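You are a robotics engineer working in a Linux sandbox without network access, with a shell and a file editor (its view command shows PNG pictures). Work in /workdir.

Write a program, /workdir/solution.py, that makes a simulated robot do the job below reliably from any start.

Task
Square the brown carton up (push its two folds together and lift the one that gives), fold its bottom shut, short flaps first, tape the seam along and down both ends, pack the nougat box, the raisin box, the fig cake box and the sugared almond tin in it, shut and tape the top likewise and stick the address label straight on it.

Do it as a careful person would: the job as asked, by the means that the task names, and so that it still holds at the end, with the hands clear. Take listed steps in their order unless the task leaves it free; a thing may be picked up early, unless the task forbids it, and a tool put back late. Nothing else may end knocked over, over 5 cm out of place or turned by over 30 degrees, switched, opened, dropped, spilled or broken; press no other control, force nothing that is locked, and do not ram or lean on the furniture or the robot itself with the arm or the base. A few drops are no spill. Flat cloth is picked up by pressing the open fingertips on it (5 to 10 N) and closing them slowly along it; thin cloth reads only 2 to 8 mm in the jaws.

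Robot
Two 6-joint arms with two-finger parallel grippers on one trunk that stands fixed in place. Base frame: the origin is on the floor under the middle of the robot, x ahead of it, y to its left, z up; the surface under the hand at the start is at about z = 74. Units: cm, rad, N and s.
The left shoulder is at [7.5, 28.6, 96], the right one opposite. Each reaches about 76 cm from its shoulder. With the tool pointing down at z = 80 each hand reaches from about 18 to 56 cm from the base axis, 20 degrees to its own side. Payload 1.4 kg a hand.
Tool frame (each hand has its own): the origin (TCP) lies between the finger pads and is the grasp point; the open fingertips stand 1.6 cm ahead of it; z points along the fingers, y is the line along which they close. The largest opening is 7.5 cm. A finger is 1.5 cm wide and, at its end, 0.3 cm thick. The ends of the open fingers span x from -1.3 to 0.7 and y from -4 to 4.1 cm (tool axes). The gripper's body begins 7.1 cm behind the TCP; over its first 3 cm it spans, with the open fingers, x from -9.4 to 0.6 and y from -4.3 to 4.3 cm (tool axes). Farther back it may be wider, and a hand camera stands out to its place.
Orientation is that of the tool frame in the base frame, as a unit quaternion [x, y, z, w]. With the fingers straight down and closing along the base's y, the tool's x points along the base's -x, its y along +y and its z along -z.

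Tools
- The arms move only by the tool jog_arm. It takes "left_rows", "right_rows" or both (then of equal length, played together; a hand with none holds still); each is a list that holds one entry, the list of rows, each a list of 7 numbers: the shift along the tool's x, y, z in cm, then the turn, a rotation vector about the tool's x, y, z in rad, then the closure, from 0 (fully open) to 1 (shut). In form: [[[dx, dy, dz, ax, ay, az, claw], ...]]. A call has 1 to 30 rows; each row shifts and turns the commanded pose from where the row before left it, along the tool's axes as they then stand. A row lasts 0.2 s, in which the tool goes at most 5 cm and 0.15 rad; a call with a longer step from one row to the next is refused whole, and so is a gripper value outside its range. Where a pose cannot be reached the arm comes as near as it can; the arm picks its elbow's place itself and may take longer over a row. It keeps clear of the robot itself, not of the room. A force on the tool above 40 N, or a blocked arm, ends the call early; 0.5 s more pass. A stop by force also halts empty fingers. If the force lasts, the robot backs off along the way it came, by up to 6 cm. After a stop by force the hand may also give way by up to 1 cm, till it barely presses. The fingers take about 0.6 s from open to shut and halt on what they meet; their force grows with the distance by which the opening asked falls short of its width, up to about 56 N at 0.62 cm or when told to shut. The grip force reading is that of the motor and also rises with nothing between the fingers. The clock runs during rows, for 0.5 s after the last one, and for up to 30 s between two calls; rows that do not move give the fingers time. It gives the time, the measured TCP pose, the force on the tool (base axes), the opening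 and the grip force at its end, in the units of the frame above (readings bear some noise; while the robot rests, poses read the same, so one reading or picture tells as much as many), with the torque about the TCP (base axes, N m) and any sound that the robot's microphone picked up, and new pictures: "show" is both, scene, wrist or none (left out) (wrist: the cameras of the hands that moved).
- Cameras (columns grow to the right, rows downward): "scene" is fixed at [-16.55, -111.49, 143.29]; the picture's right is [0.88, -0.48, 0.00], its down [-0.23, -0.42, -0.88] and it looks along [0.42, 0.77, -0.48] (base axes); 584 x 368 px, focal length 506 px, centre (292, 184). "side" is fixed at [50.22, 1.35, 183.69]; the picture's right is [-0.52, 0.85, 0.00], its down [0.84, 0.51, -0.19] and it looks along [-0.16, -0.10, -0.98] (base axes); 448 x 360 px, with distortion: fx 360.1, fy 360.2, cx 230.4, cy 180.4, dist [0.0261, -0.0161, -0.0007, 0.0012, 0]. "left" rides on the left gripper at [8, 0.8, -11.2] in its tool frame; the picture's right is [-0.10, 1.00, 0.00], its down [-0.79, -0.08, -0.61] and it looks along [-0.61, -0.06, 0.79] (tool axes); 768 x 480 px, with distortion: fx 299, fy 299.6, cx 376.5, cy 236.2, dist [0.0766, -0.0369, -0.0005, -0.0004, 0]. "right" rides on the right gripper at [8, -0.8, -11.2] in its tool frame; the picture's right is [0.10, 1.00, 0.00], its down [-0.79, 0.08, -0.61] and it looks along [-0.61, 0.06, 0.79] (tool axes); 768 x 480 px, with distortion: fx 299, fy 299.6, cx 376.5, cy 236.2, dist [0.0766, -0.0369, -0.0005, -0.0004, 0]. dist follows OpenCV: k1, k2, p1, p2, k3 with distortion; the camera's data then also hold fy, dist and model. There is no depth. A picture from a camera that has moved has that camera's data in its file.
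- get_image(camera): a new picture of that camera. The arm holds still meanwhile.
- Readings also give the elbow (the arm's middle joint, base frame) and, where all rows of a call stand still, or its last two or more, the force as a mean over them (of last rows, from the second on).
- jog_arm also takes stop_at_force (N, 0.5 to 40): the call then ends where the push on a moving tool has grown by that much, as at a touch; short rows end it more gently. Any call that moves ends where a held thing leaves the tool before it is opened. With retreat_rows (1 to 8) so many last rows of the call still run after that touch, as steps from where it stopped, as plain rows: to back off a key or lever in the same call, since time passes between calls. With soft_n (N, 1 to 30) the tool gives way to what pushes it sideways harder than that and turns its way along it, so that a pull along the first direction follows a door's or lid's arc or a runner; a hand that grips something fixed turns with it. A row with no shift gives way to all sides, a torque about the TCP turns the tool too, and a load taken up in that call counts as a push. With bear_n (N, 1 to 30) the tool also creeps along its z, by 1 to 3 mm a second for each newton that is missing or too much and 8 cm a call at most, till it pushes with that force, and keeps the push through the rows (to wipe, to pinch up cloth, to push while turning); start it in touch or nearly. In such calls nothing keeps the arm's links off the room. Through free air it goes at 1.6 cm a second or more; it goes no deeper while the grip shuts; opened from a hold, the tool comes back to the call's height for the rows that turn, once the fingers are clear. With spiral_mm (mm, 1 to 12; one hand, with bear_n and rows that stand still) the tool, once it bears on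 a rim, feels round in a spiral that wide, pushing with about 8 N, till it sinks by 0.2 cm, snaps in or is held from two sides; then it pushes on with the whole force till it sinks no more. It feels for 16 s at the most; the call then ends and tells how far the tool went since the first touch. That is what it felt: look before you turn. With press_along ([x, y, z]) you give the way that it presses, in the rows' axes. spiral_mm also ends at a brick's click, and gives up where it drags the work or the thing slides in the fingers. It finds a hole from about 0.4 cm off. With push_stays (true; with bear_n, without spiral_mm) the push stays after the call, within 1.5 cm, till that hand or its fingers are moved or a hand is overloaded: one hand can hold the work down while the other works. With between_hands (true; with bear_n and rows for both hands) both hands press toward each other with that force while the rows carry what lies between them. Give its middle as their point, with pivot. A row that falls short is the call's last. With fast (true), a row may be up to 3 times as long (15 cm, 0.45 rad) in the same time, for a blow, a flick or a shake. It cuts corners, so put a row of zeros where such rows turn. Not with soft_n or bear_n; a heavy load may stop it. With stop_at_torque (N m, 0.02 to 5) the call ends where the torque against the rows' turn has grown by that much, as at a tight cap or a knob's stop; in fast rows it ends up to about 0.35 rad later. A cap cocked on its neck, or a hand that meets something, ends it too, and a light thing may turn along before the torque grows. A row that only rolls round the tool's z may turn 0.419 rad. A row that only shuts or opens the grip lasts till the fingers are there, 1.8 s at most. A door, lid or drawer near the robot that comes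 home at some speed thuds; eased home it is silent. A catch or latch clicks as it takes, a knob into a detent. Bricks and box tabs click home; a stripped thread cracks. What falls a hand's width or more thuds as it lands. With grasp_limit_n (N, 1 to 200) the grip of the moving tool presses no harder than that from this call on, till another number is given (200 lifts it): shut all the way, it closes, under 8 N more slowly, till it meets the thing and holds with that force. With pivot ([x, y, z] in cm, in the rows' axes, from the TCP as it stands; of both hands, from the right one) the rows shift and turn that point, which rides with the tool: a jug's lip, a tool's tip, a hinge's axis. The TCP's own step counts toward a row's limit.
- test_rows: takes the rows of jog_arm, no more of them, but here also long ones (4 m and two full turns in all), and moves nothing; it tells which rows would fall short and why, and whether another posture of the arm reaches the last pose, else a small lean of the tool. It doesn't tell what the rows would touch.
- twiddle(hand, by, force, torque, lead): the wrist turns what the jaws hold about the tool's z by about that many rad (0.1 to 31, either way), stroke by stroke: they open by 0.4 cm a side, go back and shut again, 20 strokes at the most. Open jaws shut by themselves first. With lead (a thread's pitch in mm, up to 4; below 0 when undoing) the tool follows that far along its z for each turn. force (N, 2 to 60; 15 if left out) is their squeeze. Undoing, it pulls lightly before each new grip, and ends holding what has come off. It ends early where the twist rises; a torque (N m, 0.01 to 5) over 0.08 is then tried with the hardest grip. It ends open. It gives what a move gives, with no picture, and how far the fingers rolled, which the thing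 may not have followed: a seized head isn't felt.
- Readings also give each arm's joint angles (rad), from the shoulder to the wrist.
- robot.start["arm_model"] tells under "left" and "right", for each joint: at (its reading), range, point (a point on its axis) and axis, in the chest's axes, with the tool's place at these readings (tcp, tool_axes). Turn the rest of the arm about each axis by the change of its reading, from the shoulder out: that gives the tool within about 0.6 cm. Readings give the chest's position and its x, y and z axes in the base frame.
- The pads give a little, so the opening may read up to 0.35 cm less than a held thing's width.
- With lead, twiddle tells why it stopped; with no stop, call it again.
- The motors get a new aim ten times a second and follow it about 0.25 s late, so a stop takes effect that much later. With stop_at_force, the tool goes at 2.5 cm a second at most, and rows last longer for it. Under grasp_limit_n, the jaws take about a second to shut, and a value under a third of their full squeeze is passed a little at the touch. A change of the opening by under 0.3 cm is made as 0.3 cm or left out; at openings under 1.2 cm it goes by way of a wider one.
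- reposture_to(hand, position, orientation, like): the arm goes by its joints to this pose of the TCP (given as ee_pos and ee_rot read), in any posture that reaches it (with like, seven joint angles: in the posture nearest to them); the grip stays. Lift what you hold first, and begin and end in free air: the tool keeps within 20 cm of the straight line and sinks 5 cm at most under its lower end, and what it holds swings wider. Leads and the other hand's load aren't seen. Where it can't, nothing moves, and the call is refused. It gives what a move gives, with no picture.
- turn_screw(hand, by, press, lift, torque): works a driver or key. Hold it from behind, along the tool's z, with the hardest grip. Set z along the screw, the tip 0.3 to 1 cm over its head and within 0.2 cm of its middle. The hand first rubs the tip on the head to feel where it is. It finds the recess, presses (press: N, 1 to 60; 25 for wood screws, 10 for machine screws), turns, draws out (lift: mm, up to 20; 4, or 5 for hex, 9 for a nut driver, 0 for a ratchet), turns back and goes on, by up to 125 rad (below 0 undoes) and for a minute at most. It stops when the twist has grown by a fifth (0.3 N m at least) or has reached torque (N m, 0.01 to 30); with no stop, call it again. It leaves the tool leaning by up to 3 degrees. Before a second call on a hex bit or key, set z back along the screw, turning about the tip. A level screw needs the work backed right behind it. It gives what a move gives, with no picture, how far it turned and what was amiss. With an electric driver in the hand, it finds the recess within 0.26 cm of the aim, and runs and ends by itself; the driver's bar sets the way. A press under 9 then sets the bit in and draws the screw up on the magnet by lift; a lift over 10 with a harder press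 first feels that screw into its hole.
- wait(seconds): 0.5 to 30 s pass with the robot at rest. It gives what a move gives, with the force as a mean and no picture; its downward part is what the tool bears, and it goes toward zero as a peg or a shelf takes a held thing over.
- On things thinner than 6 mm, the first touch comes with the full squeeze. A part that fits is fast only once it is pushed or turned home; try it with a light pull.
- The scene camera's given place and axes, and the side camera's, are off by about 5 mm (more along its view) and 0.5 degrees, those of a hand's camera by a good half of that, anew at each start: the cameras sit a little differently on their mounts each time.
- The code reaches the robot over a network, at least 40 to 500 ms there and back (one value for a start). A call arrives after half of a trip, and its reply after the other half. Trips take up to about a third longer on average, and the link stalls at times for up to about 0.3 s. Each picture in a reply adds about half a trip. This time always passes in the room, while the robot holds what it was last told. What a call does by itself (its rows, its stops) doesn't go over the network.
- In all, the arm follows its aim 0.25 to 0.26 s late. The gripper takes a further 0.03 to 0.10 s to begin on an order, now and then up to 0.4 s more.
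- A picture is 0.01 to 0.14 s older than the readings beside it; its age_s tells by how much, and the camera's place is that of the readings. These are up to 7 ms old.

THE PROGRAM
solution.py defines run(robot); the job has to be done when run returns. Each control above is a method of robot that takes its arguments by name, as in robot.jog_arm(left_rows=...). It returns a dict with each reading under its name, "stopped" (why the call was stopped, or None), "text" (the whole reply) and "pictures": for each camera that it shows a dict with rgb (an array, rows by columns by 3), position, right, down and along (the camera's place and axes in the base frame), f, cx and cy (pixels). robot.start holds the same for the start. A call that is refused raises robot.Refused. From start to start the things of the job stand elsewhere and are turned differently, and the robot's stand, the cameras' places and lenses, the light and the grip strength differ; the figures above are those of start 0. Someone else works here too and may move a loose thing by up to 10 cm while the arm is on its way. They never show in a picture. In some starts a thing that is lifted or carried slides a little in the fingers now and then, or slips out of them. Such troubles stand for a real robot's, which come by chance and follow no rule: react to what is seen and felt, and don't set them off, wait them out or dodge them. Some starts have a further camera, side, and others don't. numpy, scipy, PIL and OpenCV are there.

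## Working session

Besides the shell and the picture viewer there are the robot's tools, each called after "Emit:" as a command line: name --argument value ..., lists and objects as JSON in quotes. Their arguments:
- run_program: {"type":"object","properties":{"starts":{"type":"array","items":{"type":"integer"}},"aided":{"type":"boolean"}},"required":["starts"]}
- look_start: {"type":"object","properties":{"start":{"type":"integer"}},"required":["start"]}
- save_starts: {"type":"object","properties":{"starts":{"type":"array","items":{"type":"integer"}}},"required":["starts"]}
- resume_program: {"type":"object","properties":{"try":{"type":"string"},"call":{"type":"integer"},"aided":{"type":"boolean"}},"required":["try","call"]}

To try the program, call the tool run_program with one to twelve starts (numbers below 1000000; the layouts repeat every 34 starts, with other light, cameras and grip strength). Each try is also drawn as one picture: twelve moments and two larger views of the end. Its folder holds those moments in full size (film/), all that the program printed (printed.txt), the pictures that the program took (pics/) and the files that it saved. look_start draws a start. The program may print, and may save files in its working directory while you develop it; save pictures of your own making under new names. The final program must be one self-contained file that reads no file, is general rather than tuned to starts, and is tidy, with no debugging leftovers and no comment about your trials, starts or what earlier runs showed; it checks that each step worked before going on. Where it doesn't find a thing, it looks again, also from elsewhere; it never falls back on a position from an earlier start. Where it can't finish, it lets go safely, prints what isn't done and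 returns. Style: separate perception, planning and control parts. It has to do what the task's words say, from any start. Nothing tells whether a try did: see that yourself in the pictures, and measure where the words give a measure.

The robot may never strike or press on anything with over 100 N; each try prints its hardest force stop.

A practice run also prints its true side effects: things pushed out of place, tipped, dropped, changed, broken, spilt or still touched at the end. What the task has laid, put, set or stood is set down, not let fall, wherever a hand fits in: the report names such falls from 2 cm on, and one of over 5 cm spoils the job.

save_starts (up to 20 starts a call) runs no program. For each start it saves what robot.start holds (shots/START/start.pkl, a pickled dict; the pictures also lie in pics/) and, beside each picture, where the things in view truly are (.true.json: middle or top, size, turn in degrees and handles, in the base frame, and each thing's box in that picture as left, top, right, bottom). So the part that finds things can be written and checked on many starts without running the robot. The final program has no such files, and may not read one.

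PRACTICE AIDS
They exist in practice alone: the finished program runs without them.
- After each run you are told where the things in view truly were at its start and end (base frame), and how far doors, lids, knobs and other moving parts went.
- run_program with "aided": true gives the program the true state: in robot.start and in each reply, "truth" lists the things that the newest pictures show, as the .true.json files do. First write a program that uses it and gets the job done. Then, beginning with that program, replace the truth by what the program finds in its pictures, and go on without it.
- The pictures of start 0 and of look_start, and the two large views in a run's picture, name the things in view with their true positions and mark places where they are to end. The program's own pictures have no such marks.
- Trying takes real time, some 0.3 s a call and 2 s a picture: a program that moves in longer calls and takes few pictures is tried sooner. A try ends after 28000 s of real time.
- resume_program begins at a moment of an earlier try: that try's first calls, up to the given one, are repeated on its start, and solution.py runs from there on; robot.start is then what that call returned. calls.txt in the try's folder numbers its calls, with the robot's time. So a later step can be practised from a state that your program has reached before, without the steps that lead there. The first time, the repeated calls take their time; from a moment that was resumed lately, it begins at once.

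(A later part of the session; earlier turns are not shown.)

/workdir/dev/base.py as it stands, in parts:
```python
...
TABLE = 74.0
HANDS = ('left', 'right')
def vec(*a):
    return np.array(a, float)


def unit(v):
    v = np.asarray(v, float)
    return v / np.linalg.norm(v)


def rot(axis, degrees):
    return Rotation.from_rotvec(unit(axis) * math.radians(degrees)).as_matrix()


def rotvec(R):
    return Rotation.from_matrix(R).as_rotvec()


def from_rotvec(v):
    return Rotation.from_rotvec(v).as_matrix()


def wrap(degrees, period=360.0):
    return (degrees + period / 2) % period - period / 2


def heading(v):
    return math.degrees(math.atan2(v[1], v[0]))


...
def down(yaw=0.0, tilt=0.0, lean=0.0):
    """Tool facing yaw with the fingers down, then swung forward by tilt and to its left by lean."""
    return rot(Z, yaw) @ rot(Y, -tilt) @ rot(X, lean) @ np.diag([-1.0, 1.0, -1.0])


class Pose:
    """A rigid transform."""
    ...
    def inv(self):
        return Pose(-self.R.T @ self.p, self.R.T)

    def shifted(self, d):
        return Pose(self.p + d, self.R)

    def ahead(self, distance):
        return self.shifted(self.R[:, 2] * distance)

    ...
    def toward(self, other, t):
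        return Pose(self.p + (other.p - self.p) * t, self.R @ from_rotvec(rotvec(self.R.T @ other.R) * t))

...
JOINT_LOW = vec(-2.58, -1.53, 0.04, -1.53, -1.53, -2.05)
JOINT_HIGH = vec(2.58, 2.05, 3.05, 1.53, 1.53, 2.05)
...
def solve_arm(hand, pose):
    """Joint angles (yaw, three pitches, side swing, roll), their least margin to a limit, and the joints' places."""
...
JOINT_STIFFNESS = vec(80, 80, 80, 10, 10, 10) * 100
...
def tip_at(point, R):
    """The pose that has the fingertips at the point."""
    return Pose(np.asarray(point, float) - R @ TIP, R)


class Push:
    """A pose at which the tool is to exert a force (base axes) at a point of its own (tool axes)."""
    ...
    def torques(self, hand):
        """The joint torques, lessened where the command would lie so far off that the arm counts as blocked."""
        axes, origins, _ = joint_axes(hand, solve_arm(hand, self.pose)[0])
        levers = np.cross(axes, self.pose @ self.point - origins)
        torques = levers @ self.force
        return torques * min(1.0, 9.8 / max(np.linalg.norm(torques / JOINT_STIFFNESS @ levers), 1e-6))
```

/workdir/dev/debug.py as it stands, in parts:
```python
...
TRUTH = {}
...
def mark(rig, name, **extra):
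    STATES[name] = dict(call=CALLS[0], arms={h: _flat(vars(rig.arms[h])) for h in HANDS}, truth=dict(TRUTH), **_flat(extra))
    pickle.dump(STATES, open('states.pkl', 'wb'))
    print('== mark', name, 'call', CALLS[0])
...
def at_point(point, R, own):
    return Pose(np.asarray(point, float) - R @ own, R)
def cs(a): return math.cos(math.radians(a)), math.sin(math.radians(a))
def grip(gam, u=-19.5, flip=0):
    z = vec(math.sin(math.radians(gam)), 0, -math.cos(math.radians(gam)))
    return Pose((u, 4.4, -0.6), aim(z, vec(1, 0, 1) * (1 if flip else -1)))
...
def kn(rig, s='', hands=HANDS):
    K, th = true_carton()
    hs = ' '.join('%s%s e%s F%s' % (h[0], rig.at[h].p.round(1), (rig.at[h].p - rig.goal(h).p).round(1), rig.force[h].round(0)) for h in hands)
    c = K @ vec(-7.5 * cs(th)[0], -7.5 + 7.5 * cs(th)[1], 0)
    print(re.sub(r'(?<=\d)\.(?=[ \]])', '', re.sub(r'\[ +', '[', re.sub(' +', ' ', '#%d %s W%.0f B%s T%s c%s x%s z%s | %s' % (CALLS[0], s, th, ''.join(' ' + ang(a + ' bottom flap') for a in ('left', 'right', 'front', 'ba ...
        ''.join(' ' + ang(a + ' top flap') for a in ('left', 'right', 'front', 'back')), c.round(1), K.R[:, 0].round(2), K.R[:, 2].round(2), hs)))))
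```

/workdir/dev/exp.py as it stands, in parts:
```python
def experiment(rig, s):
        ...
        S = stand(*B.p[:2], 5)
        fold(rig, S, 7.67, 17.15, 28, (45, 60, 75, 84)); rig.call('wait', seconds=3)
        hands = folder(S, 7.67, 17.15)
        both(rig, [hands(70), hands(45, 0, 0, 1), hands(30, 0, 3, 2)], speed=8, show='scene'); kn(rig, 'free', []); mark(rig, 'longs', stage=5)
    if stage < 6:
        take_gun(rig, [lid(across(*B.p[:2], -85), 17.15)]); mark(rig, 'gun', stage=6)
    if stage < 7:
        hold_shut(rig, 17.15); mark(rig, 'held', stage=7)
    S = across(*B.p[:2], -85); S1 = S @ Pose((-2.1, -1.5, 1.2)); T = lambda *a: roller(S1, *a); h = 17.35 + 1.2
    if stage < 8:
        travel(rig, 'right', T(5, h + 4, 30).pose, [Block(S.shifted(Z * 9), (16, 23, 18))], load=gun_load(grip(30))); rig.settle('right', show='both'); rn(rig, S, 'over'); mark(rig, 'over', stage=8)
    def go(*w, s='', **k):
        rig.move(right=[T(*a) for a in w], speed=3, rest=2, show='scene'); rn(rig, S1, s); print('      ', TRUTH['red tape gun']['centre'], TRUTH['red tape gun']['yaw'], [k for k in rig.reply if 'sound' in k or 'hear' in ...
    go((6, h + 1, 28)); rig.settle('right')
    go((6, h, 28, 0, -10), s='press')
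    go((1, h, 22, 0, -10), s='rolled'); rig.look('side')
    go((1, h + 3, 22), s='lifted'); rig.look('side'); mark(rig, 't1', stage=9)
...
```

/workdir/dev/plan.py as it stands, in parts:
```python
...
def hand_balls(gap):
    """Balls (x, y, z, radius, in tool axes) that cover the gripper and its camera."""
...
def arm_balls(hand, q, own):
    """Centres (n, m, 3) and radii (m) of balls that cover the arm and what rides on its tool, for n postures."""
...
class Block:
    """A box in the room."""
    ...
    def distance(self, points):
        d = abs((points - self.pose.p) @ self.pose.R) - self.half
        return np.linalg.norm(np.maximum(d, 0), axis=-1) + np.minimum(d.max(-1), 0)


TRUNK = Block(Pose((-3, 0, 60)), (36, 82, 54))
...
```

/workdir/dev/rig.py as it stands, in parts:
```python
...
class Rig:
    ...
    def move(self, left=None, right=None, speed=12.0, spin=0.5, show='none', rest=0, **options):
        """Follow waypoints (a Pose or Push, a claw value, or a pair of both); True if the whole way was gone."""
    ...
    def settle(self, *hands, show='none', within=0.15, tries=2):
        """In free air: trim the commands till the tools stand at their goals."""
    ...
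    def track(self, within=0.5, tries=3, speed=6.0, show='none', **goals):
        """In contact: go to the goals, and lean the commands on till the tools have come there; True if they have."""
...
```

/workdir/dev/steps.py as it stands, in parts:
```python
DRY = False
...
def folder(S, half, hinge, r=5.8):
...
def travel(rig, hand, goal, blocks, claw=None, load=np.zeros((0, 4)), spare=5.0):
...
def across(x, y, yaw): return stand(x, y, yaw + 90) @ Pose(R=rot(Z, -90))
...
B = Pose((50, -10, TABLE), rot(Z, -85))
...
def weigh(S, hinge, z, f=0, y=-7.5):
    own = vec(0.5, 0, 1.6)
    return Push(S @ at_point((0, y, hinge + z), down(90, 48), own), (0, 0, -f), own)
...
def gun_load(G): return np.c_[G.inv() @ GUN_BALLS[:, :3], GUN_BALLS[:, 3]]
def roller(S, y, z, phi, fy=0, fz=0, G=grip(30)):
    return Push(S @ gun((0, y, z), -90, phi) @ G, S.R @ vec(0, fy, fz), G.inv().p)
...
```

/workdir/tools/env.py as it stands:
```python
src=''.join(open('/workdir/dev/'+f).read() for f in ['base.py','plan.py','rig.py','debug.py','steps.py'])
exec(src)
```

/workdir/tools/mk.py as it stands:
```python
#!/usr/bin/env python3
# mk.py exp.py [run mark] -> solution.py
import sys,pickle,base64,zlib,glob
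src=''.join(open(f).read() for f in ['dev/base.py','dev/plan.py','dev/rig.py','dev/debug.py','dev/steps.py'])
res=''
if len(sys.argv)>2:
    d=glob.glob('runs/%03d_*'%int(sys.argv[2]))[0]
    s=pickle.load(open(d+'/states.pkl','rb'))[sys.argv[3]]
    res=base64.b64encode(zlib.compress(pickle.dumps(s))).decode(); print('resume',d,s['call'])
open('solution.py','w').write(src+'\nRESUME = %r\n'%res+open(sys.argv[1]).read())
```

```bash
cd /workdir; python3 - <<'E'
import json,glob,numpy as np,pickle
for st in (8,3,5):
  for f in glob.glob(f'shots/{st}/pics/*.true.json'):
    j=json.load(open(f)); j=j if isinstance(j,list) else j['things']
    for t in j:
        if 'gun' in t['name']: print(st,f[-20:],t)
L=pickle.load(open('runs/031_start8/log.pkl','rb'))
for r in L[:4]:
    for t in r.get('truth') or []:
        if 'gun' in t['name']: print(t)
print('scene cams')
for st in range(34):
    s=pickle.load(open(f'shots/{st}/start.pkl','rb')); p=s['pictures']['scene']; d=s['pictures'].get('side')
    print(st,np.round(p['position']),np.round(p['along'],2),round(p['f']),p['rgb'].shape[:2], '|', d and np.round(d['position']), d and round(d['f']))
E
```

```text
{'name': 'red tape gun', 'centre': [46.1, -43.6, 76.9], 'size': [30.7, 12.5, 5.8], 'yaw': 10.0, 'tilt': 0, 'foot_top_z': [74.0, 79.8], 'handles': [[37.2, -46.9, 76.9]]}
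{'name': 'red tape gun', 'centre': [46.1, -43.6, 76.9], 'size': [30.7, 12.5, 5.8], 'yaw': 10.0, 'tilt': 0, 'foot_top_z': [74.0, 79.8], 'handles': [[37.2, -46.9, 76.9]]}
{'name': 'red tape gun', 'centre': [46.1, -43.6, 76.9], 'size': [30.7, 12.5, 5.8], 'yaw': 10.0, 'tilt': 0, 'foot_top_z': [74.0, 79.8], 'handles': [[37.2, -46.9, 76.9]]}
{'name': 'red tape gun', 'centre': [46.1, -43.6, 76.9], 'size': [30.7, 12.5, 5.8], 'yaw': 10.0, 'tilt': 0, 'foot_top_z': [74.0, 79.8], 'handles': [[37.2, -46.9, 76.9]]}
scene cams
0 [ -17. -111.  143.] [ 0.42  0.77 -0.48] 506 (368, 584) | [ 50.   1. 184.] 360
1 [ 17. -88. 115.] [ 0.37  0.88 -0.29] 506 (368, 584) | [ 26.  36. 184.] 360
2 [ -10. -130.  115.] [ 0.41  0.88 -0.23] 506 (368, 584) | [ 20.   8. 188.] 310
3 [  5. -91. 107.] [ 0.41  0.89 -0.21] 482 (368, 584) | [ 16. -13. 188.] 321
4 [ 18. -89. 121.] [ 0.35  0.86 -0.37] 506 (368, 584) | [ 24. -20. 185.] 347
5 [ -13. -150.  139.] [ 0.33  0.89 -0.32] 506 (368, 584) | [ 27.   3. 185.] 366
6 [ -4. -83. 114.] [ 0.51  0.81 -0.3 ] 481 (368, 584) | [ 74.  30. 209.] 488
7 [ 16.  77. 125.] [ 0.31 -0.85 -0.43] 477 (368, 584) | [ 23. -48. 214.] 475
8 [  -6. -113.  114.] [ 0.39  0.9  -0.21] 506 (368, 584) | [ 54. -12. 184.] 300
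9 [ 12. -84. 113.] [ 0.49  0.82 -0.3 ] 506 (368, 584) | [ 29. -20. 181.] 389
10 [ -19. -112.  132.] [ 0.5   0.8  -0.34] 506 (368, 584) | [ 61.  -9. 188.] 319
11 [ -15. -111.  111.] [ 0.51  0.84 -0.19] 506 (368, 584) | [ 59.   3. 189.] 361
12 [ 22. -91. 108.] [ 0.26  0.92 -0.28] 506 (368, 584) | [ 25.  22. 172.] 351
13 [ -3. -73. 110.] [ 0.53  0.81 -0.26] 506 (368, 584) | [ 58.  14. 184.] 388
14 [ -47. -132.  151.] [ 0.58  0.72 -0.39] 506 (368, 584) | [ 36. -14. 189.] 314
15 [  -6. -117.  137.] [ 0.44  0.81 -0.39] 506 (368, 584) | [ 30.  -5. 187.] 334
16 [  -2. -137.  134.] [ 0.32  0.87 -0.37] 506 (368, 584) | [ 61.  -8. 179.] 335
17 [ -12. -116.  128.] [ 0.45  0.83 -0.33] 506 (368, 584) | [ 77.   2. 219.] 488
18 [ 11. -87. 126.] [ 0.46  0.77 -0.45] 488 (368, 584) | [ 35. -21. 183.] 348
19 [-20. -85. 123.] [ 0.63  0.67 -0.4 ] 463 (368, 584) | [ 58. -22. 190.] 286
20 [ -2. -93. 115.] [ 0.42  0.86 -0.29] 496 (368, 584) | [  4.  -8. 189.] 488
21 [ 11. -81. 122.] [ 0.41  0.8  -0.44] 481 (368, 584) | [ 27. -26. 178.] 401
22 [  8. -76. 120.] [ 0.47  0.79 -0.39] 506 (368, 584) | [ 26.   7. 187.] 392
23 [ -39. -117.  118.] [ 0.62  0.75 -0.23] 506 (368, 584) | [ 69. -19. 189.] 408
24 [ -6. -78. 114.] [ 0.6   0.74 -0.31] 477 (368, 584) | [ 29.  32. 180.] 359
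25 [ 14.  87. 109.] [ 0.19 -0.94 -0.28] 506 (368, 584) | [ 28. -14. 184.] 445
26 [  4. -81. 115.] [ 0.45  0.84 -0.32] 495 (368, 584) | [ 16.  34. 184.] 343
27 [ 35.  91. 107.] [ 0.04 -0.98 -0.19] 506 (368, 584) | [ 24.  15. 186.] 305
28 [  2. -90. 107.] [ 0.6   0.77 -0.21] 506 (368, 584) | [ 70.  18. 190.] 391
29 [  -2. -132.  114.] [ 0.36  0.91 -0.21] 506 (368, 584) | [ 11.  -8. 190.] 361
30 [ 13. -91. 120.] [ 0.41  0.81 -0.41] 486 (368, 584) | [ 24.  17. 186.] 388
31 [  9. -94. 110.] [ 0.34  0.9  -0.26] 506 (368, 584) | [ 19.   1. 184.] 284
32 [ 20. -84. 111.] [ 0.38  0.88 -0.29] 488 (368, 584) | [ 39.  31. 185.] 347
33 [ 26. -82. 123.] [ 0.22  0.88 -0.42] 481 (368, 584) | [ 66.  -4. 182.] 304
```

```bash
cd /workdir; cat >> dev/debug.py <<'E'
def true_gun(guess):
    t = TRUTH['red tape gun']; c = np.array(t['centre']); d = unit(c - t['handles'][0])
    def res(v):
        R = from_rotvec(v) @ guess.R; b = R @ vec(1, -0.08, 0)
        return np.r_[R @ unit((9.5, 0.96, 0)) - d, np.radians(wrap(heading(b) - t['yaw'], 180)) * np.linalg.norm(b[:2]), 0.05 * v]
    R = from_rotvec(optimize.least_squares(res, np.zeros(3)).x) @ guess.R
    return Pose(c - R @ vec(-13.4, 5.25, 0), R)
E
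cat > /tmp/g.py <<'E'
exec(open('/workdir/tools/env.py').read())
import glob
S=Pose((50.9,-10.4,TABLE),rot(Z,-87))
for run in (73,74):
  for r in pickle.load(open(glob.glob('/workdir/runs/%03d*/log.pkl'%run)[0],'rb')):
    for t in r.get('truth') or []:
        if 'gun' in t['name'] and 'right_ee_pos' in r:
            TRUTH['red tape gun']=t
            P=Pose(r['right_ee_pos'],Rotation.from_quat(r['right_ee_rot']).as_matrix())
            g0=P@grip(30).inv(); g=true_gun(g0)
            print(r['call'],(S.inv()@g).p,(S.inv()@g).p-(S.inv()@g0).p,np.degrees(S.R.T@rotvec(g.R@g0.R.T)).round(1),t['tilt'],round(math.degrees(math.acos(g.R[2,2]))),t['foot_top_z'][0]-74+1.2)
E
python3 /tmp/g.py
```

```text
184 [34.46  7.44 14.4 ] [-2.53 -0.06 -0.49] [-0.3  0.1  3.7] 1 1 12.7
185 [34.63  7.42 14.43] [-2.38 -0.09 -0.49] [-0.3 -0.   3.4] 1 1 12.7
186 [34.63  7.42 14.43] [-2.37 -0.08 -0.54] [-0.4 -0.   3.4] 1 1 12.7
187 [34.63  7.42 14.67] [-2.38 -0.09 -0.32] [0.2 0.1 3.4] 1 1 12.7
188 [34.63  7.42 14.67] [-2.38 -0.1  -0.33] [0.2 0.1 3.4] 1 1 12.7
189 [34.63  7.42 14.53] [-2.39 -0.11 -0.49] [-0.4 -0.   3.4] 0 1 12.799999999999994
190 [34.57  7.53 14.51] [-2.49  0.   -0.53] [-0.4  0.1  3.7] 0 1 12.799999999999994
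191 [34.57  7.53 14.52] [-2.5  -0.01 -0.58] [-0.5  0.2  3.7] 0 1 12.799999999999994
192 [34.57  7.53 14.77] [-2.47 -0.01 -0.35] [0.1 0.3 3.6] 0 1 12.799999999999994
193 [ 2.15  5.58 21.79] [ 1.99  1.22 -0.52] [ 0.7 -3.9 -1.6] 86 86 20.499999999999996
194 [ 2.05  5.9  21.78] [ 1.92  1.21 -0.61] [ 0.4 -3.8 -1.7] 86 86 20.499999999999996
195 [ 1.85  5.98 19.63] [ 1.82  1.3  -0.6 ] [ 0.8 -3.5 -2.3] 86 87 18.400000000000002
196 [ 2.08  5.96 19.34] [ 2.05  1.33 -0.55] [ 0.9 -4.7 -0.6] 86 86 18.100000000000005
197 [ 1.59  6.43 19.26] [ 1.79  1.3  -0.51] [ 0.8 -3.3 -2.6] 87 87 18.100000000000005
198 [ 1.81  2.54 19.28] [ 2.01  1.38 -0.39] [ 1.  -4.3 -1. ] 87 86 18.100000000000005
200 [ 1.78  0.75 22.33] [ 1.91  1.37 -0.63] [ 1.  -3.7 -2.9] 86 87 21.299999999999994
195 [ 0.2   5.75 19.85] [ 2.07  1.4  -0.6 ] [ 1.  -4.1 -1.6] 85 86 18.499999999999996
196 [ 0.01  5.46 19.62] [ 1.93  1.19 -0.74] [ 0.4 -3.8 -2.1] 85 86 18.400000000000002
197 [ 0.17  5.22 19.42] [ 2.09  1.15 -0.73] [ 0.2 -4.5 -0.9] 85 85 18.2
198 [ 0.4   5.14 19.37] [ 1.97  1.46 -0.24] [ 1.4 -4.6  0.7] 85 84 17.999999999999996
199 [ 0.76  1.3  19.3 ] [ 2.03  1.31 -0.3 ] [ 0.9 -4.4 -0.2] 84 84 18.100000000000005
201 [ 0.02  0.27 22.05] [ 1.97  1.13 -0.62] [ 0.4 -4.  -2. ] 85 86 20.900000000000002
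203 [-0.13 13.18 17.29] [ 1.52  1.17 -0.64] [ 0.7 -3.7 -1.6] 86 86 15.900000000000002
204 [-0.17 13.06 17.16] [ 1.49  1.03 -0.64] [ 0.3 -3.5 -1.9] 86 86 15.799999999999994
205 [ 0.06 13.18 17.07] [ 2.    1.49 -0.69] [ 1.  -4.2 -1.4] 86 85 15.7
206 [ 2.36 10.37 16.26] [ 1.58  1.82 -0.3 ] [ 2.3 -3.  -0.4] 83 82 14.7
207 [ 2.95  4.48 15.98] [ 1.67  1.91 -0.32] [ 2.7 -3.  -0.1] 81 81 14.499999999999996
209 [-0.54  0.78 21.33] [ 1.62  1.66 -0.73] [ 1.7 -3.1  0.5] 87 87 20.299999999999994
```

```bash
cd /workdir; python3 - <<'E'
s=open('dev/steps.py').read()
s+='''
def fit_grip(rig):
    if DRY: return grip(30)
    return (true_gun(rig.at['right'] @ grip(30).inv()) @ Pose((0.6, 0, 0))).inv() @ rig.at['right']
def gn(rig, S, G, s):
    g = S.inv() @ rig.at['right'] @ G.inv(); t = g if DRY else S.inv() @ true_gun(S @ g) @ Pose((0.6, 0, 0))
    print('  read', g.p.round(1), 'true', t.p.round(1), 'phi %.0f' % math.degrees(math.atan2(t.R[1, 0], -t.R[2, 0])), rig.reply.get('heard', ''), end=' '); kn(rig, s, ['right'])
def side_hold(S, hinge, z, f=0):
    own = vec(0.5, 0, 1.6)
    return Push(S @ at_point((-5.6, -4, hinge + z), down(0, 42), own), (0, 0, -f), own)
def tape(rig, hinge, stage, shift=8):
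    top, end, r = hinge + 0.2, 11.35, 1.25
    S = across(46, -13, -85)
    def go(*w, s='', tries=2):
        if len(w) > 1: rig.move(right=[roller(S, *a, G=G) for a in w[:-1]], speed=4)
        rig.track(right=roller(S, *w[-1], G=G), speed=4, tries=tries, within=0.4, show='scene'); gn(rig, S, G, s)
    G = grip(30)
    if stage < 8:
        travel(rig, 'right', roller(S, end + 3, top + 3, 38).pose, [Block(S.shifted(Z * top / 2), (16, 23, top))], load=gun_load(G)); rig.move(right=(), show='scene')
        G = fit_grip(rig)
        go((end + 3.2, top + 1, 35), (end + 3.2, top - 4.3, 27), s='behind'); mark(rig, 'behind', stage=8)
    G = fit_grip(rig)
    if stage < 9:
        go((end + r + 0.6, top - 4.3, 24), s='close')
        go((end + r, top - 4.3, 24, -3, 0), s='wall', tries=1)
        go((end + r, top - 2, 25, -3, 0), (end + r, top, 28, -3, 0), s='up', tries=1)
        go((end + r * 0.8, top + r * 0.8, 31, -2, 0), (end - 0.3, top + r + 0.2, 33, 0, 0), s='edge')
        go((end - 0.3, top + r, 33, 0, -6), s='top', tries=1)
        go((5, top + r, 30, 0, -6), s='roll', tries=1)
        go((-0.5, top + r, 28, 0, -6), s='roll', tries=1)
        rig.move(left=[weigh(S, hinge, 1), weigh(S, hinge, 3, 0, -9), weigh(S @ Pose((-12, 0, 0)), hinge, 4, 0, -10)], speed=8, show='scene'); kn(rig, 'left off', [])
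        mark(rig, 'half', stage=9)
    if stage < 10:
        go((-6, top + r, 40, 0, -6), s='roll', tries=1)
        go((-end + 0.5, top + r, 50, 0, -6), s='roll', tries=1)
        go((-end - r * 0.7, top + r * 0.7, 52, 0, -2), (-end - r - 0.3, top - 0.6, 55, 0, 0), s='edge')
        S = S @ Pose((0, shift, 0))
        go((-end - r, top - 0.6, 68, 0, 0), s='pushed')
        if not DRY: S = across(54, -13, -85)
        travel(rig, 'left', side_hold(S, hinge, 3).pose, [Block(S.shifted(Z * top / 2), (16, 23, top))], 0); rig.settle('left')
        rig.move(left=side_hold(S, hinge, 0.2, 12), speed=4, rest=1, show='scene'); kn(rig, 'side hold', ['left']); mark(rig, 'side', stage=10)
    if not DRY: S = across(54, -13, -85)
    G = fit_grip(rig)
    go((-end - r, top - 0.6, 68, 3, 0), s='wall', tries=1)
    go((-end - r, top - 5.5, 68, 3, 0), s='down', tries=1); mark(rig, 'down', stage=11)
    for phi in (58, 48, 38):
        go((-end - max(r, 2.9 * cs(phi)[0] - 0.7 * cs(phi)[1]), top - 5.5, phi, 3, 0), s='tilt', tries=1)
    go((-end - 5, top - 5.5, 38), s='off', tries=1)
'''
open('dev/steps.py','w').write(s)
s=open('dev/exp.py').read()
s=s[:s.index('    S = across(*B.p[:2], -85); S1')]+"""    if stage < 7.5:
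        S = across(*B.p[:2], -85); E = Pose((46, -13, TABLE), rot(Z, -85)); d = unit(E.p - S.p)
        for t in (0.5, 1):
            P = weigh(Pose(S.toward(E, t).p, S.R), 17.15, 0.2, 12); P.force += 5 * d
            rig.track(left=P, speed=4, tries=2, show='scene'); kn(rig, 'drag', ['left'])
        rig.move(left=Push(P.pose, (0, 0, -12), P.point), show='scene'); kn(rig, 'dragged', ['left']); mark(rig, 'dragged', stage=7.5)
    tape(rig, 17.15, stage)
"""
open('dev/exp.py','w').write(s)
E
python3 tools/mk.py dev/exp.py 73 held; python3 tools/dry.py | sed 's/  read [^]]*] true [^]]*] phi [0-9]* *//g'
```

```text
resume runs/073_start42 192
== mark dragged call 195
== mark behind call 199
read [-0.  12.6 13.1] true [-0.  12.6 13.1] phi 24  read [-0.  11.  18.8] true [-0.  11.  18.8] phi 33  read [-0.   5.  18.6] true [-0.   5.  18.6] phi 30  == mark half call 209
read [ -0.  -10.9  18.6] true [ -0.  -10.9  18.6] phi 50  read [ -0.  -12.6  16.8] true [ -0.  -12.6  16.8] phi 68  travel left margin 0.08 [-0.59  0.93  0.65  1.05 -0.55 -0.75] room [4.32 3.07] [20.4 20.8 37.6  3.1 30.5 25.9 25.2 27.7 17.7 16.1 16. ]
== mark side call 216
read [ -0.  -12.6  11.9] true [ -0.  -12.6  11.9] phi 68  == mark down call 218
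read [ -0.  -12.8  11.9] true [ -0.  -12.8  11.9] phi 48  read [ -0.  -16.4  11.9] true [ -0.  -16.4  11.9] phi 38  dry time 67 s, calls 222
```

```bash
cd /workdir; sed -i 's/down(0, 42), own/down(0, 50), own/' dev/steps.py; python3 tools/mk.py dev/exp.py 73 held; python3 tools/dry.py | grep -o -e 'DRY.*' -e 'travel.*' -e 'dry.*'
```

```text
resume runs/073_start42 192
dry time 68 s, calls 222
```

Emit:
resume_program --try "073_start42" --call 192 --aided true

```text
start 42: the program ran to its end; ended at 438 s after 5 calls; force stops 0; side effects: pc gun is still touched; picture: runs/075_start42/film.png
truly, at the start (base frame, cm): brown carton middle [44.7, -4.5, 74.2], turned -90.0 degrees; nougat box middle [39.6, 37.1, 75.2], turned -98.0 degrees; brown carton inside top [40.5, -4.5, 81.8], turned -90.0 degrees; raisin box middle [32.9, 23.4, 75.8], turned 22.0 degrees; fig cake box middle [29.1, 12.1, 75.5], turned 95.0 degrees; sugared almond tin middle [50.3, 34.2, 76.9], turned -42.0 degrees; address label middle [55.2, 23.0, 81.5], turned -90.0 degrees; brown carton front bottom flap middle [36.1, -4.5, 74.2], turned to 0.0 degrees (shut 90.0, open 0.0); brown carton left bottom flap middle [36.5, -1.0, 74.8], turned to 0.0 degrees (shut 90.0, open 0.0); brown carton back bottom flap middle [36.1, -19.5, 75.1], turned to 0.0 degrees (shut 90.0, open 0.0); brown carton left wall middle [44.7, -1.0, 74.8], turned to 2.0 degrees (shut 90.0, open 0.0); brown carton right bottom flap middle [36.5, -23.0, 74.4], turned to -0.0 degrees (shut 90.0, open 0.0); brown carton back wall middle [44.7, -19.5, 75.1], turned to 178.0 degrees (shut 90.0, open 0.0); brown carton right wall middle [44.7, -23.0, 74.4], turned to 2.0 degrees (shut 90.0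, open 0.0); label feeder middle [57.8, 23.0, 77.7], turned -90.0 degrees; brown carton left top flap middle [52.9, -1.0, 74.8], turned to 0.0 degrees (shut 90.0, open 0.0)
truly, at the end (base frame, cm): brown carton middle [52.2, -2.7, 86.4], turned -175.0 degrees; nougat box middle [39.6, 37.1, 75.2], turned -98.0 degrees; raisin box middle [32.9, 23.4, 75.8], turned 22.0 degrees; fig cake box middle [29.1, 12.1, 75.5], turned 95.0 degrees; sugared almond tin middle [50.3, 34.2, 76.9], turned -42.0 degrees; address label middle [55.2, 23.0, 81.5], turned -90.0 degrees; brown carton right wall middle [41.5, -11.5, 86.4], turned to 87.6 degrees (shut 90.0, open 0.0); brown carton right bottom flap middle [45.3, -11.2, 90.9], turned to 88.7 degrees (shut 90.0, open 0.0); red tape gun middle [46.0, -42.4, 88.7], turned 8.0 degrees; brown carton right top flap middle [41.5, -11.4, 78.2], turned to -0.0 degrees (shut 90.0, open 0.0); brown carton front bottom flap middle [52.5, -5.8, 93.5], turned to 52.9 degrees (shut 90.0, open 0.0); brown carton back bottom flap middle [52.8, -15.0, 93.5], turned to 53.0 degrees (shut 90.0, open 0.0); brown carton back wall middle [53.1, -18.1, 86.4], turned to 92.4 degrees (shut 90.0, open 0.0); brown carton front top flap middle [52.2, -2.8, 77.8], turned to 1.4 degrees (shut 90.0, open 0.0); brown carton left bottom flap middle [60.0, -9.5, 90.9], turned to 88.7 degrees (shut 90.0, open 0.0); brown carton back top flap middle [53.1, -18.0, 77.8], turned to 0.3 degrees (shut 90.0, open 0.0)
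truly, parts that move: brown carton front bottom flap turns from 90 (shut) to 0 (open) degrees: 0 at the start, 0 to 90.3 on the way, 52.9 at the end; brown carton left bottom flap turns from 90 (shut) to 0 (open) degrees: 0 at the start, 0 to 90 on the way, 88.7 at the end; brown carton back bottom flap turns from 90 (shut) to 0 (open) degrees: 0 at the start, 0 to 90.3 on the way, 53 at the end; brown carton left wall turns from 90 (shut) to 0 (open) degrees: 2 at the start, 2 to 2 on the way, 2 at the end; brown carton right bottom flap turns from 90 (shut) to 0 (open) degrees: -0 at the start, -0 to 90 on the way, 88.7 at the end; brown carton back wall turns from 90 (shut) to 0 (open) degrees: 178 at the start, 92.3 to 178 on the way, 92.4 at the end; brown carton right wall turns from 90 (shut) to 0 (open) degrees: 2 at the start, 2 to 87.7 on the way, 87.6 at the end; brown carton left top flap turns from 90 (shut) to 0 (open) degrees: 0 at the start, 0 to 0 on the way, 0 at the end
#194 drag W88 B 90 90 90 86 T 0~ -0 1 2 c[50.9 -10.4 86.4] x[1 0.05 -0 ] z[-0 0 -1] | l[39.9 -13 93.3] e[-0.2 -1 0.5] F[1 -1 17]
#196 drag W88 B 89 89 53 53 T 0~ -0 2 0 c[50.9 -10.3 86.4] x[1 0.05 -0 ] z[-0 0 -1] | l[36.6 -12.6 91.1] e[-1.1 0.6 -1.7] F[-1 3 -1]
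#197 dragged W88 B 89 89 53 53 T 0~ -0 1 0 c[52.6 -10.4 86.4] x[1 0.1 -0 ] z[-0 0 -1] | l[39.5 -11.7 92.5] e[1.9 1.5 -0.3] F[1 -2 -0]
== mark dragged call 197
travel right margin -0.01 [ 0.08  0.96  0.42  1.1   1.05 -1.57] room [8.7  0.28] [18.6 22.2 42.6  2.4 47.5 43.6 40.4 42.4 26.2  0.3  0.3]
no route
```

```bash
cd /workdir
cat > tools/stationB.py <<'E'
exec(open('/workdir/tools/env.py').read())
def mg(hand,P,load=np.zeros((0,4))):
    if isinstance(P,Push):
        q=solve_arm(hand,P.pose)[0]+P.torques(hand)/JOINT_STIFFNESS; m=min(solve_arm(hand,P.pose)[1],(q-JOINT_LOW).min(),(JOINT_HIGH-q).min())
    else: q,m,_=solve_arm(hand,P)
    c,r=arm_balls(hand,q,np.r_[np.array([[-4.4,0,-10,7.]]),load])
    m=min(m,(TRUNK.distance(c[0])-r).min()/10+0.05)
    c,r=arm_balls(hand,q,hand_balls(3)); return min(m,(c[0][:,2]-r-TABLE).min()/10+0.05)
def lg(S,hinge,a,tilt,lead=0):
    H=S@Pose((7.67,-8.9,hinge),rot(Y,-a)); return H@tip_at((0,0,4.3),rot(Y,-lead)@down(90,tilt))
def score(x,y,yaw,hinge):
    S=Pose((x,y,TABLE),rot(Z,yaw))
    pinch=max(min(mg('right',p) for p in (lg(S,hinge,3,t),lg(S,hinge,40,t,2),lg(S,hinge,70,t,2),lg(S,hinge,44,t).ahead(-4))) for t in (68,75))
    H=folder(S@Pose(R=rot(Z,90)),7.67,hinge)
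    push=min(mg(h,w[h]) for w in (H(22,0,3,1),H(84,5)) for h in HANDS)
    hold=min(mg('left',weigh(S,hinge,z,f)) for z,f in ((6,0),(0,12)))
    G=grip(30)
    far=min(mg('right',roller(S,*a)) for a in ((13.6,hinge-4.1,26),(12.6,hinge,30),(14,hinge+2,38)))
    return pinch,push,hold,far
for hinge in (17.15,9.95):
  for yaw in (-95,-85,-75,-65):
    print(hinge,yaw,'x=42..52')
    for y in (-2,-6,-10,-14):
        print('%4d'%y,' '.join((lambda s:'%5.2f%s'%(min(s),'PuHF'[int(np.argmin(s))]))(score(x,y,yaw,hinge)) for x in range(42,54,2)))
E
python3 tools/stationB.py
```

```text
17.15 -95 x=42..52
  -2 -0.00F  0.01F  0.02F  0.03F  0.04F  0.05F
  -6  0.10F  0.08P  0.10P  0.12F  0.13F  0.14F
 -10  0.08P  0.10P  0.15P  0.20P  0.23F  0.18F
 -14  0.10P  0.16P  0.22P  0.25H  0.17H  0.09H
17.15 -85 x=42..52
  -2  0.14P  0.19P  0.21F  0.16F -0.03F -0.21F
  -6  0.18P  0.24P  0.30P  0.16F -0.02F -0.21F
 -10  0.16P  0.21P  0.26P  0.13F -0.06F -0.24F
 -14  0.05H  0.00H -0.05H -0.11H -0.17H -0.31F
17.15 -75 x=42..52
  -2  0.25P  0.12F -0.07F -0.26F -0.45F -0.64F
  -6  0.23u  0.11F -0.07F -0.26F -0.45F -0.64F
 -10 -0.05H -0.10H -0.12F -0.30F -0.49F -0.68F
 -14 -0.36H -0.40H -0.45H -0.50H -0.57H -0.75F
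17.15 -65 x=42..52
  -2 -0.13F -0.32F -0.51F -0.70F -0.89F -1.08F
  -6 -0.30H -0.32F -0.51F -0.70F -0.89F -1.08F
 -10 -0.42H -0.46H -0.53F -0.72F -0.92F -1.11F
 -14 -0.77H -0.82H -0.87H -0.92H -0.98H -1.15F
9.95 -95 x=42..52
  -2 -0.00F  0.01F  0.02F  0.03F  0.04F  0.05F
  -6  0.01P  0.08P  0.10P  0.12F  0.13F  0.14F
 -10  0.01P  0.08P  0.09P  0.12P  0.21P  0.20P
 -14  0.01P  0.10P  0.14P  0.18P  0.22P  0.27P
9.95 -85 x=42..52
  -2 -0.08P  0.09P  0.16P  0.20P  0.21F  0.02F
  -6 -0.08P  0.09P  0.15P  0.20P  0.23F  0.03F
 -10 -0.08P  0.06P  0.06P  0.13P  0.19P  0.00F
 -14 -0.08P -0.02P -0.02P  0.01P  0.02P -0.07F
9.95 -75 x=42..52
  -2 -0.11P -0.03P -0.00P -0.02F -0.22F -0.41F
  -6 -0.11P -0.08P -0.05P -0.02F -0.22F -0.41F
 -10 -0.13P -0.15P -0.14P -0.11P -0.25F -0.45F
 -14 -0.41P -0.38P -0.33P -0.28P -0.33F -0.52F
9.95 -65 x=42..52
  -2 -0.13P -0.14P -0.27F -0.47F -0.67F -0.87F
  -6 -0.27P -0.25P -0.27F -0.47F -0.67F -0.87F
 -10 -0.51P -0.45P -0.39P -0.50F -0.69F -0.89F
 -14 -0.80P -0.68P -0.61H -0.67H -0.74F -0.94F
```

```bash
cd /workdir; cat > /tmp/r.py <<'E'
src=open('/workdir/tools/stationB.py').read(); exec(src[:src.index('for hinge in (17')])
for hinge in (17.15,9.95):
  for yaw in (-95,-90):
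    print(hinge,yaw,'x=46..60: B | near65')
    for y in (-8,-11,-14,-17):
        print('%4d'%y,' '.join((lambda s:'%5.2f%s'%(min(s),'PuHF'[int(np.argmin(s))]))(score(x,y,yaw,hinge)) for x in range(46,56,2)),'|',' '.join('%5.2f'%min(mg('right',roller(Pose((x,y,TABLE),rot(Z,yaw)),-12.6,hinge-d,phi,3),gun_load(grip(30))) for d,phi in ((5,65),(1,62),(5,38))) for x in range(46,62,2)))
E
python3 /tmp/r.py
```

```text
17.15 -95 x=46..60: B | near65
  -8  0.12P  0.17P  0.18F  0.18F  0.00F | -0.10 -0.08 -0.05 -0.01  0.03  0.05  0.06  0.08
 -11  0.17P  0.22P  0.26F  0.16F -0.02F | -0.11 -0.10 -0.08 -0.04  0.01  0.07  0.13  0.16
 -14  0.22P  0.25H  0.17H  0.09H -0.07F | -0.10 -0.09 -0.08 -0.05 -0.01  0.05  0.11  0.18
 -17  0.07H  0.00H -0.07H -0.15H -0.23H | -0.10 -0.06 -0.06 -0.03  0.01  0.06  0.12  0.19
17.15 -90 x=46..60: B | near65
  -8  0.22P  0.28P  0.17F -0.01F -0.20F | -0.10 -0.09 -0.05 -0.01  0.05  0.11  0.18  0.23
 -11  0.24P  0.28P  0.14F -0.04F -0.23F | -0.09 -0.08 -0.06 -0.02  0.04  0.10  0.17  0.24
 -14  0.14H  0.08H  0.01H -0.10F -0.28F | -0.04 -0.05 -0.03  0.01  0.06  0.12  0.18  0.25
 -17 -0.11H -0.17H -0.24H -0.31H -0.39H |  0.11  0.08  0.07  0.09  0.13  0.17  0.23  0.29
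9.95 -95 x=46..60: B | near65
  -8  0.09P  0.13P  0.18F  0.18F  0.19F | -1.34 -0.85 -0.56 -0.38 -0.24 -0.14 -0.06  0.01
 -11  0.10P  0.14P  0.18P  0.21P  0.22F | -1.77 -1.39 -0.87 -0.49 -0.29 -0.16 -0.06  0.02
 -14  0.14P  0.18P  0.22P  0.27P  0.18F | -1.53 -1.28 -1.27 -0.53 -0.27 -0.12 -0.02  0.06
 -17  0.08P  0.14P  0.20P  0.13H  0.04H | -1.57 -0.33 -1.03 -0.28 -0.13 -0.05  0.03  0.11
9.95 -90 x=46..60: B | near65
  -8  0.14P  0.18P  0.22P  0.23F  0.04F | -0.77 -1.06 -0.56 -0.32 -0.17 -0.06  0.02  0.10
 -11  0.17P  0.23P  0.27P  0.20F  0.01F | -1.31 -0.96 -0.61 -0.27 -0.11  0.00  0.09  0.16
 -14  0.10P  0.16P  0.19P  0.15F -0.04F | -0.32 -1.21 -0.23 -0.15 -0.07  0.01  0.09  0.17
 -17  0.03P  0.04P  0.03H -0.04H -0.13H | -0.15 -0.17 -0.14 -0.09 -0.02  0.05  0.12  0.20
```

```bash
cd /workdir; python3 - <<'E'
s=open('dev/steps.py').read()
s=s.replace("S = across(46, -13, -85)","S = across(50.9, -10.4, -87)").replace("across(54, -13, -85)","across(58, -10, -87)").replace("shift=8","shift=7")
s=s.replace("roller(S, end + 3, top + 3, 38)","roller(S, end + 2, top + 3, 46)")
s=s.replace("go((end + 3.2, top + 1, 35), (end + 3.2, top - 4.3, 27), s='behind')","go((end + 3, top + 1, 42), (end + 3, top - 3.3, 35), s='behind')")
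s=s.replace("go((end + r + 0.6, top - 4.3, 24), s='close')","go((end + r + 0.7, top - 3.3, 30), s='close')")
s=s.replace("go((end + r, top - 4.3, 24, -3, 0), s='wall', tries=1)","go((end + r, top - 3.3, 28, -3, 0), s='wall', tries=1)")
s=s.replace("go((end + r, top - 2, 25, -3, 0), (end + r, top, 28, -3, 0), s='up', tries=1)","go((end + r, top - 2, 29, -3, 0), (end + r, top, 32, -3, 0), s='up', tries=1)")
s=s.replace("top + r * 0.8, 31,","top + r * 0.8, 34,")
open('dev/steps.py','w').write(s)
s=open('dev/exp.py').read()
s=s[:s.index('    if stage < 7.5')]+"    tape(rig, 17.15, stage)\n"
open('dev/exp.py','w').write(s)
E
python3 tools/mk.py dev/exp.py 73 held; python3 tools/dry.py | grep -o -e 'DRY.*' -e 'travel.*' -e 'dry.*' -e '.*Error.*'
```

```text
resume runs/073_start42 192
DRY #206 tape:952 experiment:1006 apart 2.2
travel left margin 0.03 [-0.47  1.02  0.54  1.04 -0.73 -0.84] room [4.81 3.1 ] [20.4 20.2 40.5  3.1 28.4 25.  26.8 24.1 14.4 11.5 16.4]
DRY #212 tape:961 experiment:1006 left margin 0.03 [-0.47  1.04  0.54  1.05 -0.72 -0.84] trunk 20.3
DRY #213 tape:962 experiment:1006 left margin 0.06 [-0.47  1.    0.61  1.02 -0.7  -0.84] trunk 20.9
dry time 62 s, calls 219
```

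```bash
cd /workdir; sed -i 's/at_point((-5.6, -4, hinge + z), down(0, 50), own)/at_point((-5.8, -5, hinge + z), down(40, 48), own)/; s/(16, 23, top))\], 0); rig.settle/(16, 23, top))], 1); rig.settle/; s/go((-0.5, top + r, 28/go((0.5, top + r, 26/' dev/steps.py; python3 tools/mk.py dev/exp.py 73 held; python3 tools/dry.py | grep -o -e 'DRY.*' -e 'travel.*' -e 'dry.*' -e '.*Error.*'
```

```text
resume runs/073_start42 192
dry time 61 s, calls 219
```

Emit:
resume_program --try "073_start42" --call 192 --aided true

```text
start 42: the program ran to its end; ended at 499 s after 30 calls; force stops 0; side effects: pc carton front bottom is still touched; pc gun is still touched; picture: runs/076_start42/film.png
truly, at the start (base frame, cm): brown carton middle [44.7, -4.5, 74.2], turned -90.0 degrees; nougat box middle [39.6, 37.1, 75.2], turned -98.0 degrees; brown carton inside top [40.5, -4.5, 81.8], turned -90.0 degrees; raisin box middle [32.9, 23.4, 75.8], turned 22.0 degrees; fig cake box middle [29.1, 12.1, 75.5], turned 95.0 degrees; sugared almond tin middle [50.3, 34.2, 76.9], turned -42.0 degrees; address label middle [55.2, 23.0, 81.5], turned -90.0 degrees; brown carton front bottom flap middle [36.1, -4.5, 74.2], turned to 0.0 degrees (shut 90.0, open 0.0); brown carton left bottom flap middle [36.5, -1.0, 74.8], turned to 0.0 degrees (shut 90.0, open 0.0); brown carton back bottom flap middle [36.1, -19.5, 75.1], turned to 0.0 degrees (shut 90.0, open 0.0); brown carton left wall middle [44.7, -1.0, 74.8], turned to 2.0 degrees (shut 90.0, open 0.0); brown carton right bottom flap middle [36.5, -23.0, 74.4], turned to -0.0 degrees (shut 90.0, open 0.0); brown carton back wall middle [44.7, -19.5, 75.1], turned to 178.0 degrees (shut 90.0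, open 0.0); brown carton right wall middle [44.7, -23.0, 74.4], turned to 2.0 degrees (shut 90.0, open 0.0); label feeder middle [57.8, 23.0, 77.7], turned -90.0 degrees; brown carton left top flap middle [52.9, -1.0, 74.8], turned to 0.0 degrees (shut 90.0, open 0.0)
truly, at the end (base frame, cm): brown carton middle [56.1, -2.4, 86.4], turned -175.0 degrees; nougat box middle [39.6, 37.1, 75.2], turned -98.0 degrees; brown carton inside top [56.8, -10.1, 90.6], turned -175.0 degrees; raisin box middle [32.9, 23.4, 75.8], turned 22.0 degrees; fig cake box middle [29.1, 12.1, 75.5], turned 95.0 degrees; sugared almond tin middle [50.3, 34.2, 76.9], turned -42.0 degrees; address label middle [55.2, 23.0, 81.5], turned -90.0 degrees; brown carton front bottom flap middle [56.5, -6.2, 91.2], turned to 90.3 degrees (shut 90.0, open 0.0); brown carton right bottom flap middle [49.2, -10.9, 90.8], turned to 90.0 degrees (shut 90.0, open 0.0); red tape gun middle [35.5, -11.6, 100.4], turned 3.0 degrees; brown carton right wall middle [45.4, -11.1, 86.4], turned to 87.9 degrees (shut 90.0, open 0.0); brown carton back bottom flap middle [56.6, -14.0, 91.2], turned to 90.3 degrees (shut 90.0, open 0.0); brown carton left bottom flap middle [63.9, -9.3, 90.8], turned to 90.0 degrees (shut 90.0, open 0.0); brown carton front top flap middle [56.1, -2.4, 77.8], turned to -0.5 degrees (shut 90.0, open 0.0); brown carton back wall middle [57.0, -17.8, 86.4], turned to 92.1 degrees (shut 90.0, open 0.0); brown carton right top flap middle [45.4, -11.1, 78.2], turned to -0.0 degrees (shut 90.0, open 0.0)
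truly, parts that move: brown carton front bottom flap turns from 90 (shut) to 0 (open) degrees: 0 at the start, 0 to 90.3 on the way, 90.3 at the end; brown carton left bottom flap turns from 90 (shut) to 0 (open) degrees: 0 at the start, 0 to 90 on the way, 90 at the end; brown carton back bottom flap turns from 90 (shut) to 0 (open) degrees: 0 at the start, 0 to 90.3 on the way, 90.3 at the end; brown carton left wall turns from 90 (shut) to 0 (open) degrees: 2 at the start, 2 to 2 on the way, 2 at the end; brown carton right bottom flap turns from 90 (shut) to 0 (open) degrees: -0 at the start, -0 to 90 on the way, 90 at the end; brown carton back wall turns from 90 (shut) to 0 (open) degrees: 178 at the start, 92.1 to 178 on the way, 92.1 at the end; brown carton right wall turns from 90 (shut) to 0 (open) degrees: 2 at the start, 2 to 87.9 on the way, 87.9 at the end; brown carton left top flap turns from 90 (shut) to 0 (open) degrees: 0 at the start, 0 to 0 on the way, 0 at the end
3 86.4] x[1 0.08 -0 ] z[-0 0 -1] | r[48.5 -9.6 112.9] e[0.1 -0 -0.1] F[3 -1 3]
  read [ 0.3  0.4 18.3] true [ 0.4  0.9 18.7] phi 27 rip #206 roll W88 B 90 90 90 90 T 0~ -0 1 1~ c[49.7 -10.3 86.4] x[1 0.08 -0 ] z[-0 0 -1] | r[45.5 -9.7 113.2] e[0.1 -0 -0.2] F[2 -1 -0]
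#207 left off W88 B 90 90 90 90 T 0~ -0 1 1~ c[49.7 -10.3 86.4] x[1 0.08 -0 ] z[-0 0 -1] | 
== mark half call 207
  read [ 0.2 -6.5 18.7] true [ 0.3 -6.3 18.9] phi 40 rip, rip #208 roll W88 B 90 90 90 90 T 0~ -0 1 1~ c[49.7 -10.3 86.4] x[1 0.08 -0 ] z[-0 0 -1] | r[33.9 -10.1 111.7] e[-0.1 -0.1 0.3] F[1 -1 2]
  read [  0.1 -10.8  19. ] true [  0.2 -10.5  19.1] phi 52 rip #209 roll W88 B 90 90 90 90 T 0~ -0 1 1~ c[49.7 -10.3 86.4] x[1 0.08 -0 ] z[-0 0 -1] | r[26 -10.4 109.6] e[-0.1 -0.1 0.3] F[1 -2 5]
  read [  0.  -13.3  16.3] true [  0.2 -13.3  15.9] phi 55  #211 edge W88 B 90 90 90 90 T 0~ -0 1 1~ c[50.1 -10.3 86.4] x[1 0.08 -0 ] z[-0 0 -1] | r[22.4 -10.4 105.9] e[-0.2 0 -0.3] F[1 0 -4]
  read [ -0.1 -13.1  16. ] true [ -0.4 -13.1  15.6] phi 67  #212 pushed W88 B 90 90 90 90 T 0~ -0 1 1~ c[56.5 -9.9 86.4] x[1 0.09 -0 ] z[-0 0 -1] | r[26.7 -10.3 102.1] e[-0.1 -0 -0.2] F[-1 -0 -3]
#216 side hold W88 B 90 90 90 90 T 0~ -0 -1 1~ c[56.5 -10.1 86.4] x[1 0.09 -0 ] z[-0 0 -1] | l[50.4 -4.2 93.3] e[-0.1 -0.3 0.5] F[0 0 12]
== mark side call 216
  read [  0.6 -11.9  17.4] true [  0.3 -12.   17.3] phi 69  #217 wall W88 B 90 90 90 90 T 0~ -0 -1 1~ c[56.5 -10.1 86.4] x[1 0.09 -0 ] z[-0 0 -1] | r[26.2 -11.3 103.2] e[0.5 -0 0.2] F[-1 1 -3]
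  read [  0.8 -11.9  12.8] true [  0.9 -11.9  12.8] phi 70  #218 down W88 B 90 90 90 90 T 0~ -0 -1 1~ c[56.5 -10.1 86.4] x[1 0.09 -0 ] z[-0 0 -1] | r[26.1 -11.4 98.2] e[0.3 -0.2 0.2] F[-1 0 -3]
== mark down call 218
  read [  0.6 -11.9  12.9] true [  0.8 -11.8  13. ] phi 61  #219 tilt W88 B 90 90 90 90 T 0~ -0 -1 1~ c[56.5 -10.1 86.4] x[1 0.09 -0 ] z[-0 0 -1] | r[28.2 -11.2 101.2] e[-0 -0.1 0.2] F[-1 0 -5]
  read [  0.5 -11.9  12.4] true [  0.7 -11.8  12.6] phi 50  #220 tilt W88 B 90 90 90 90 T 0~ -0 -1 1~ c[56.5 -10.1 86.4] x[1 0.09 -0 ] z[-0 0 -1] | r[31 -11 103.4] e[0.1 -0 -0.1] F[-2 -0 -5]
  read [  0.4 -12.1  12.5] true [  0.4 -11.9  12.9] phi 41 snap #221 tilt W88 B 90 90 90 90 T 0~ -0 -0 1~ c[56.5 -10.1 86.4] x[1 0.09 -0 ] z[-0 0 -1] | r[33.7 -10.7 105.5] e[0 -0 0.1] F[-4 1 -4]
  read [ -0.1 -17.1  11.7] true [  0.2 -16.7  12.1] phi 38  #222 off W88 B 90 90 90 90 T 0~ -0 -0 1~ c[56.5 -10.1 86.4] x[1 0.09 -0 ] z[-0 0 -1] | r[30 -10.9 105.4] e[-0.5 0 -0.1] F[2 1 -3]
```

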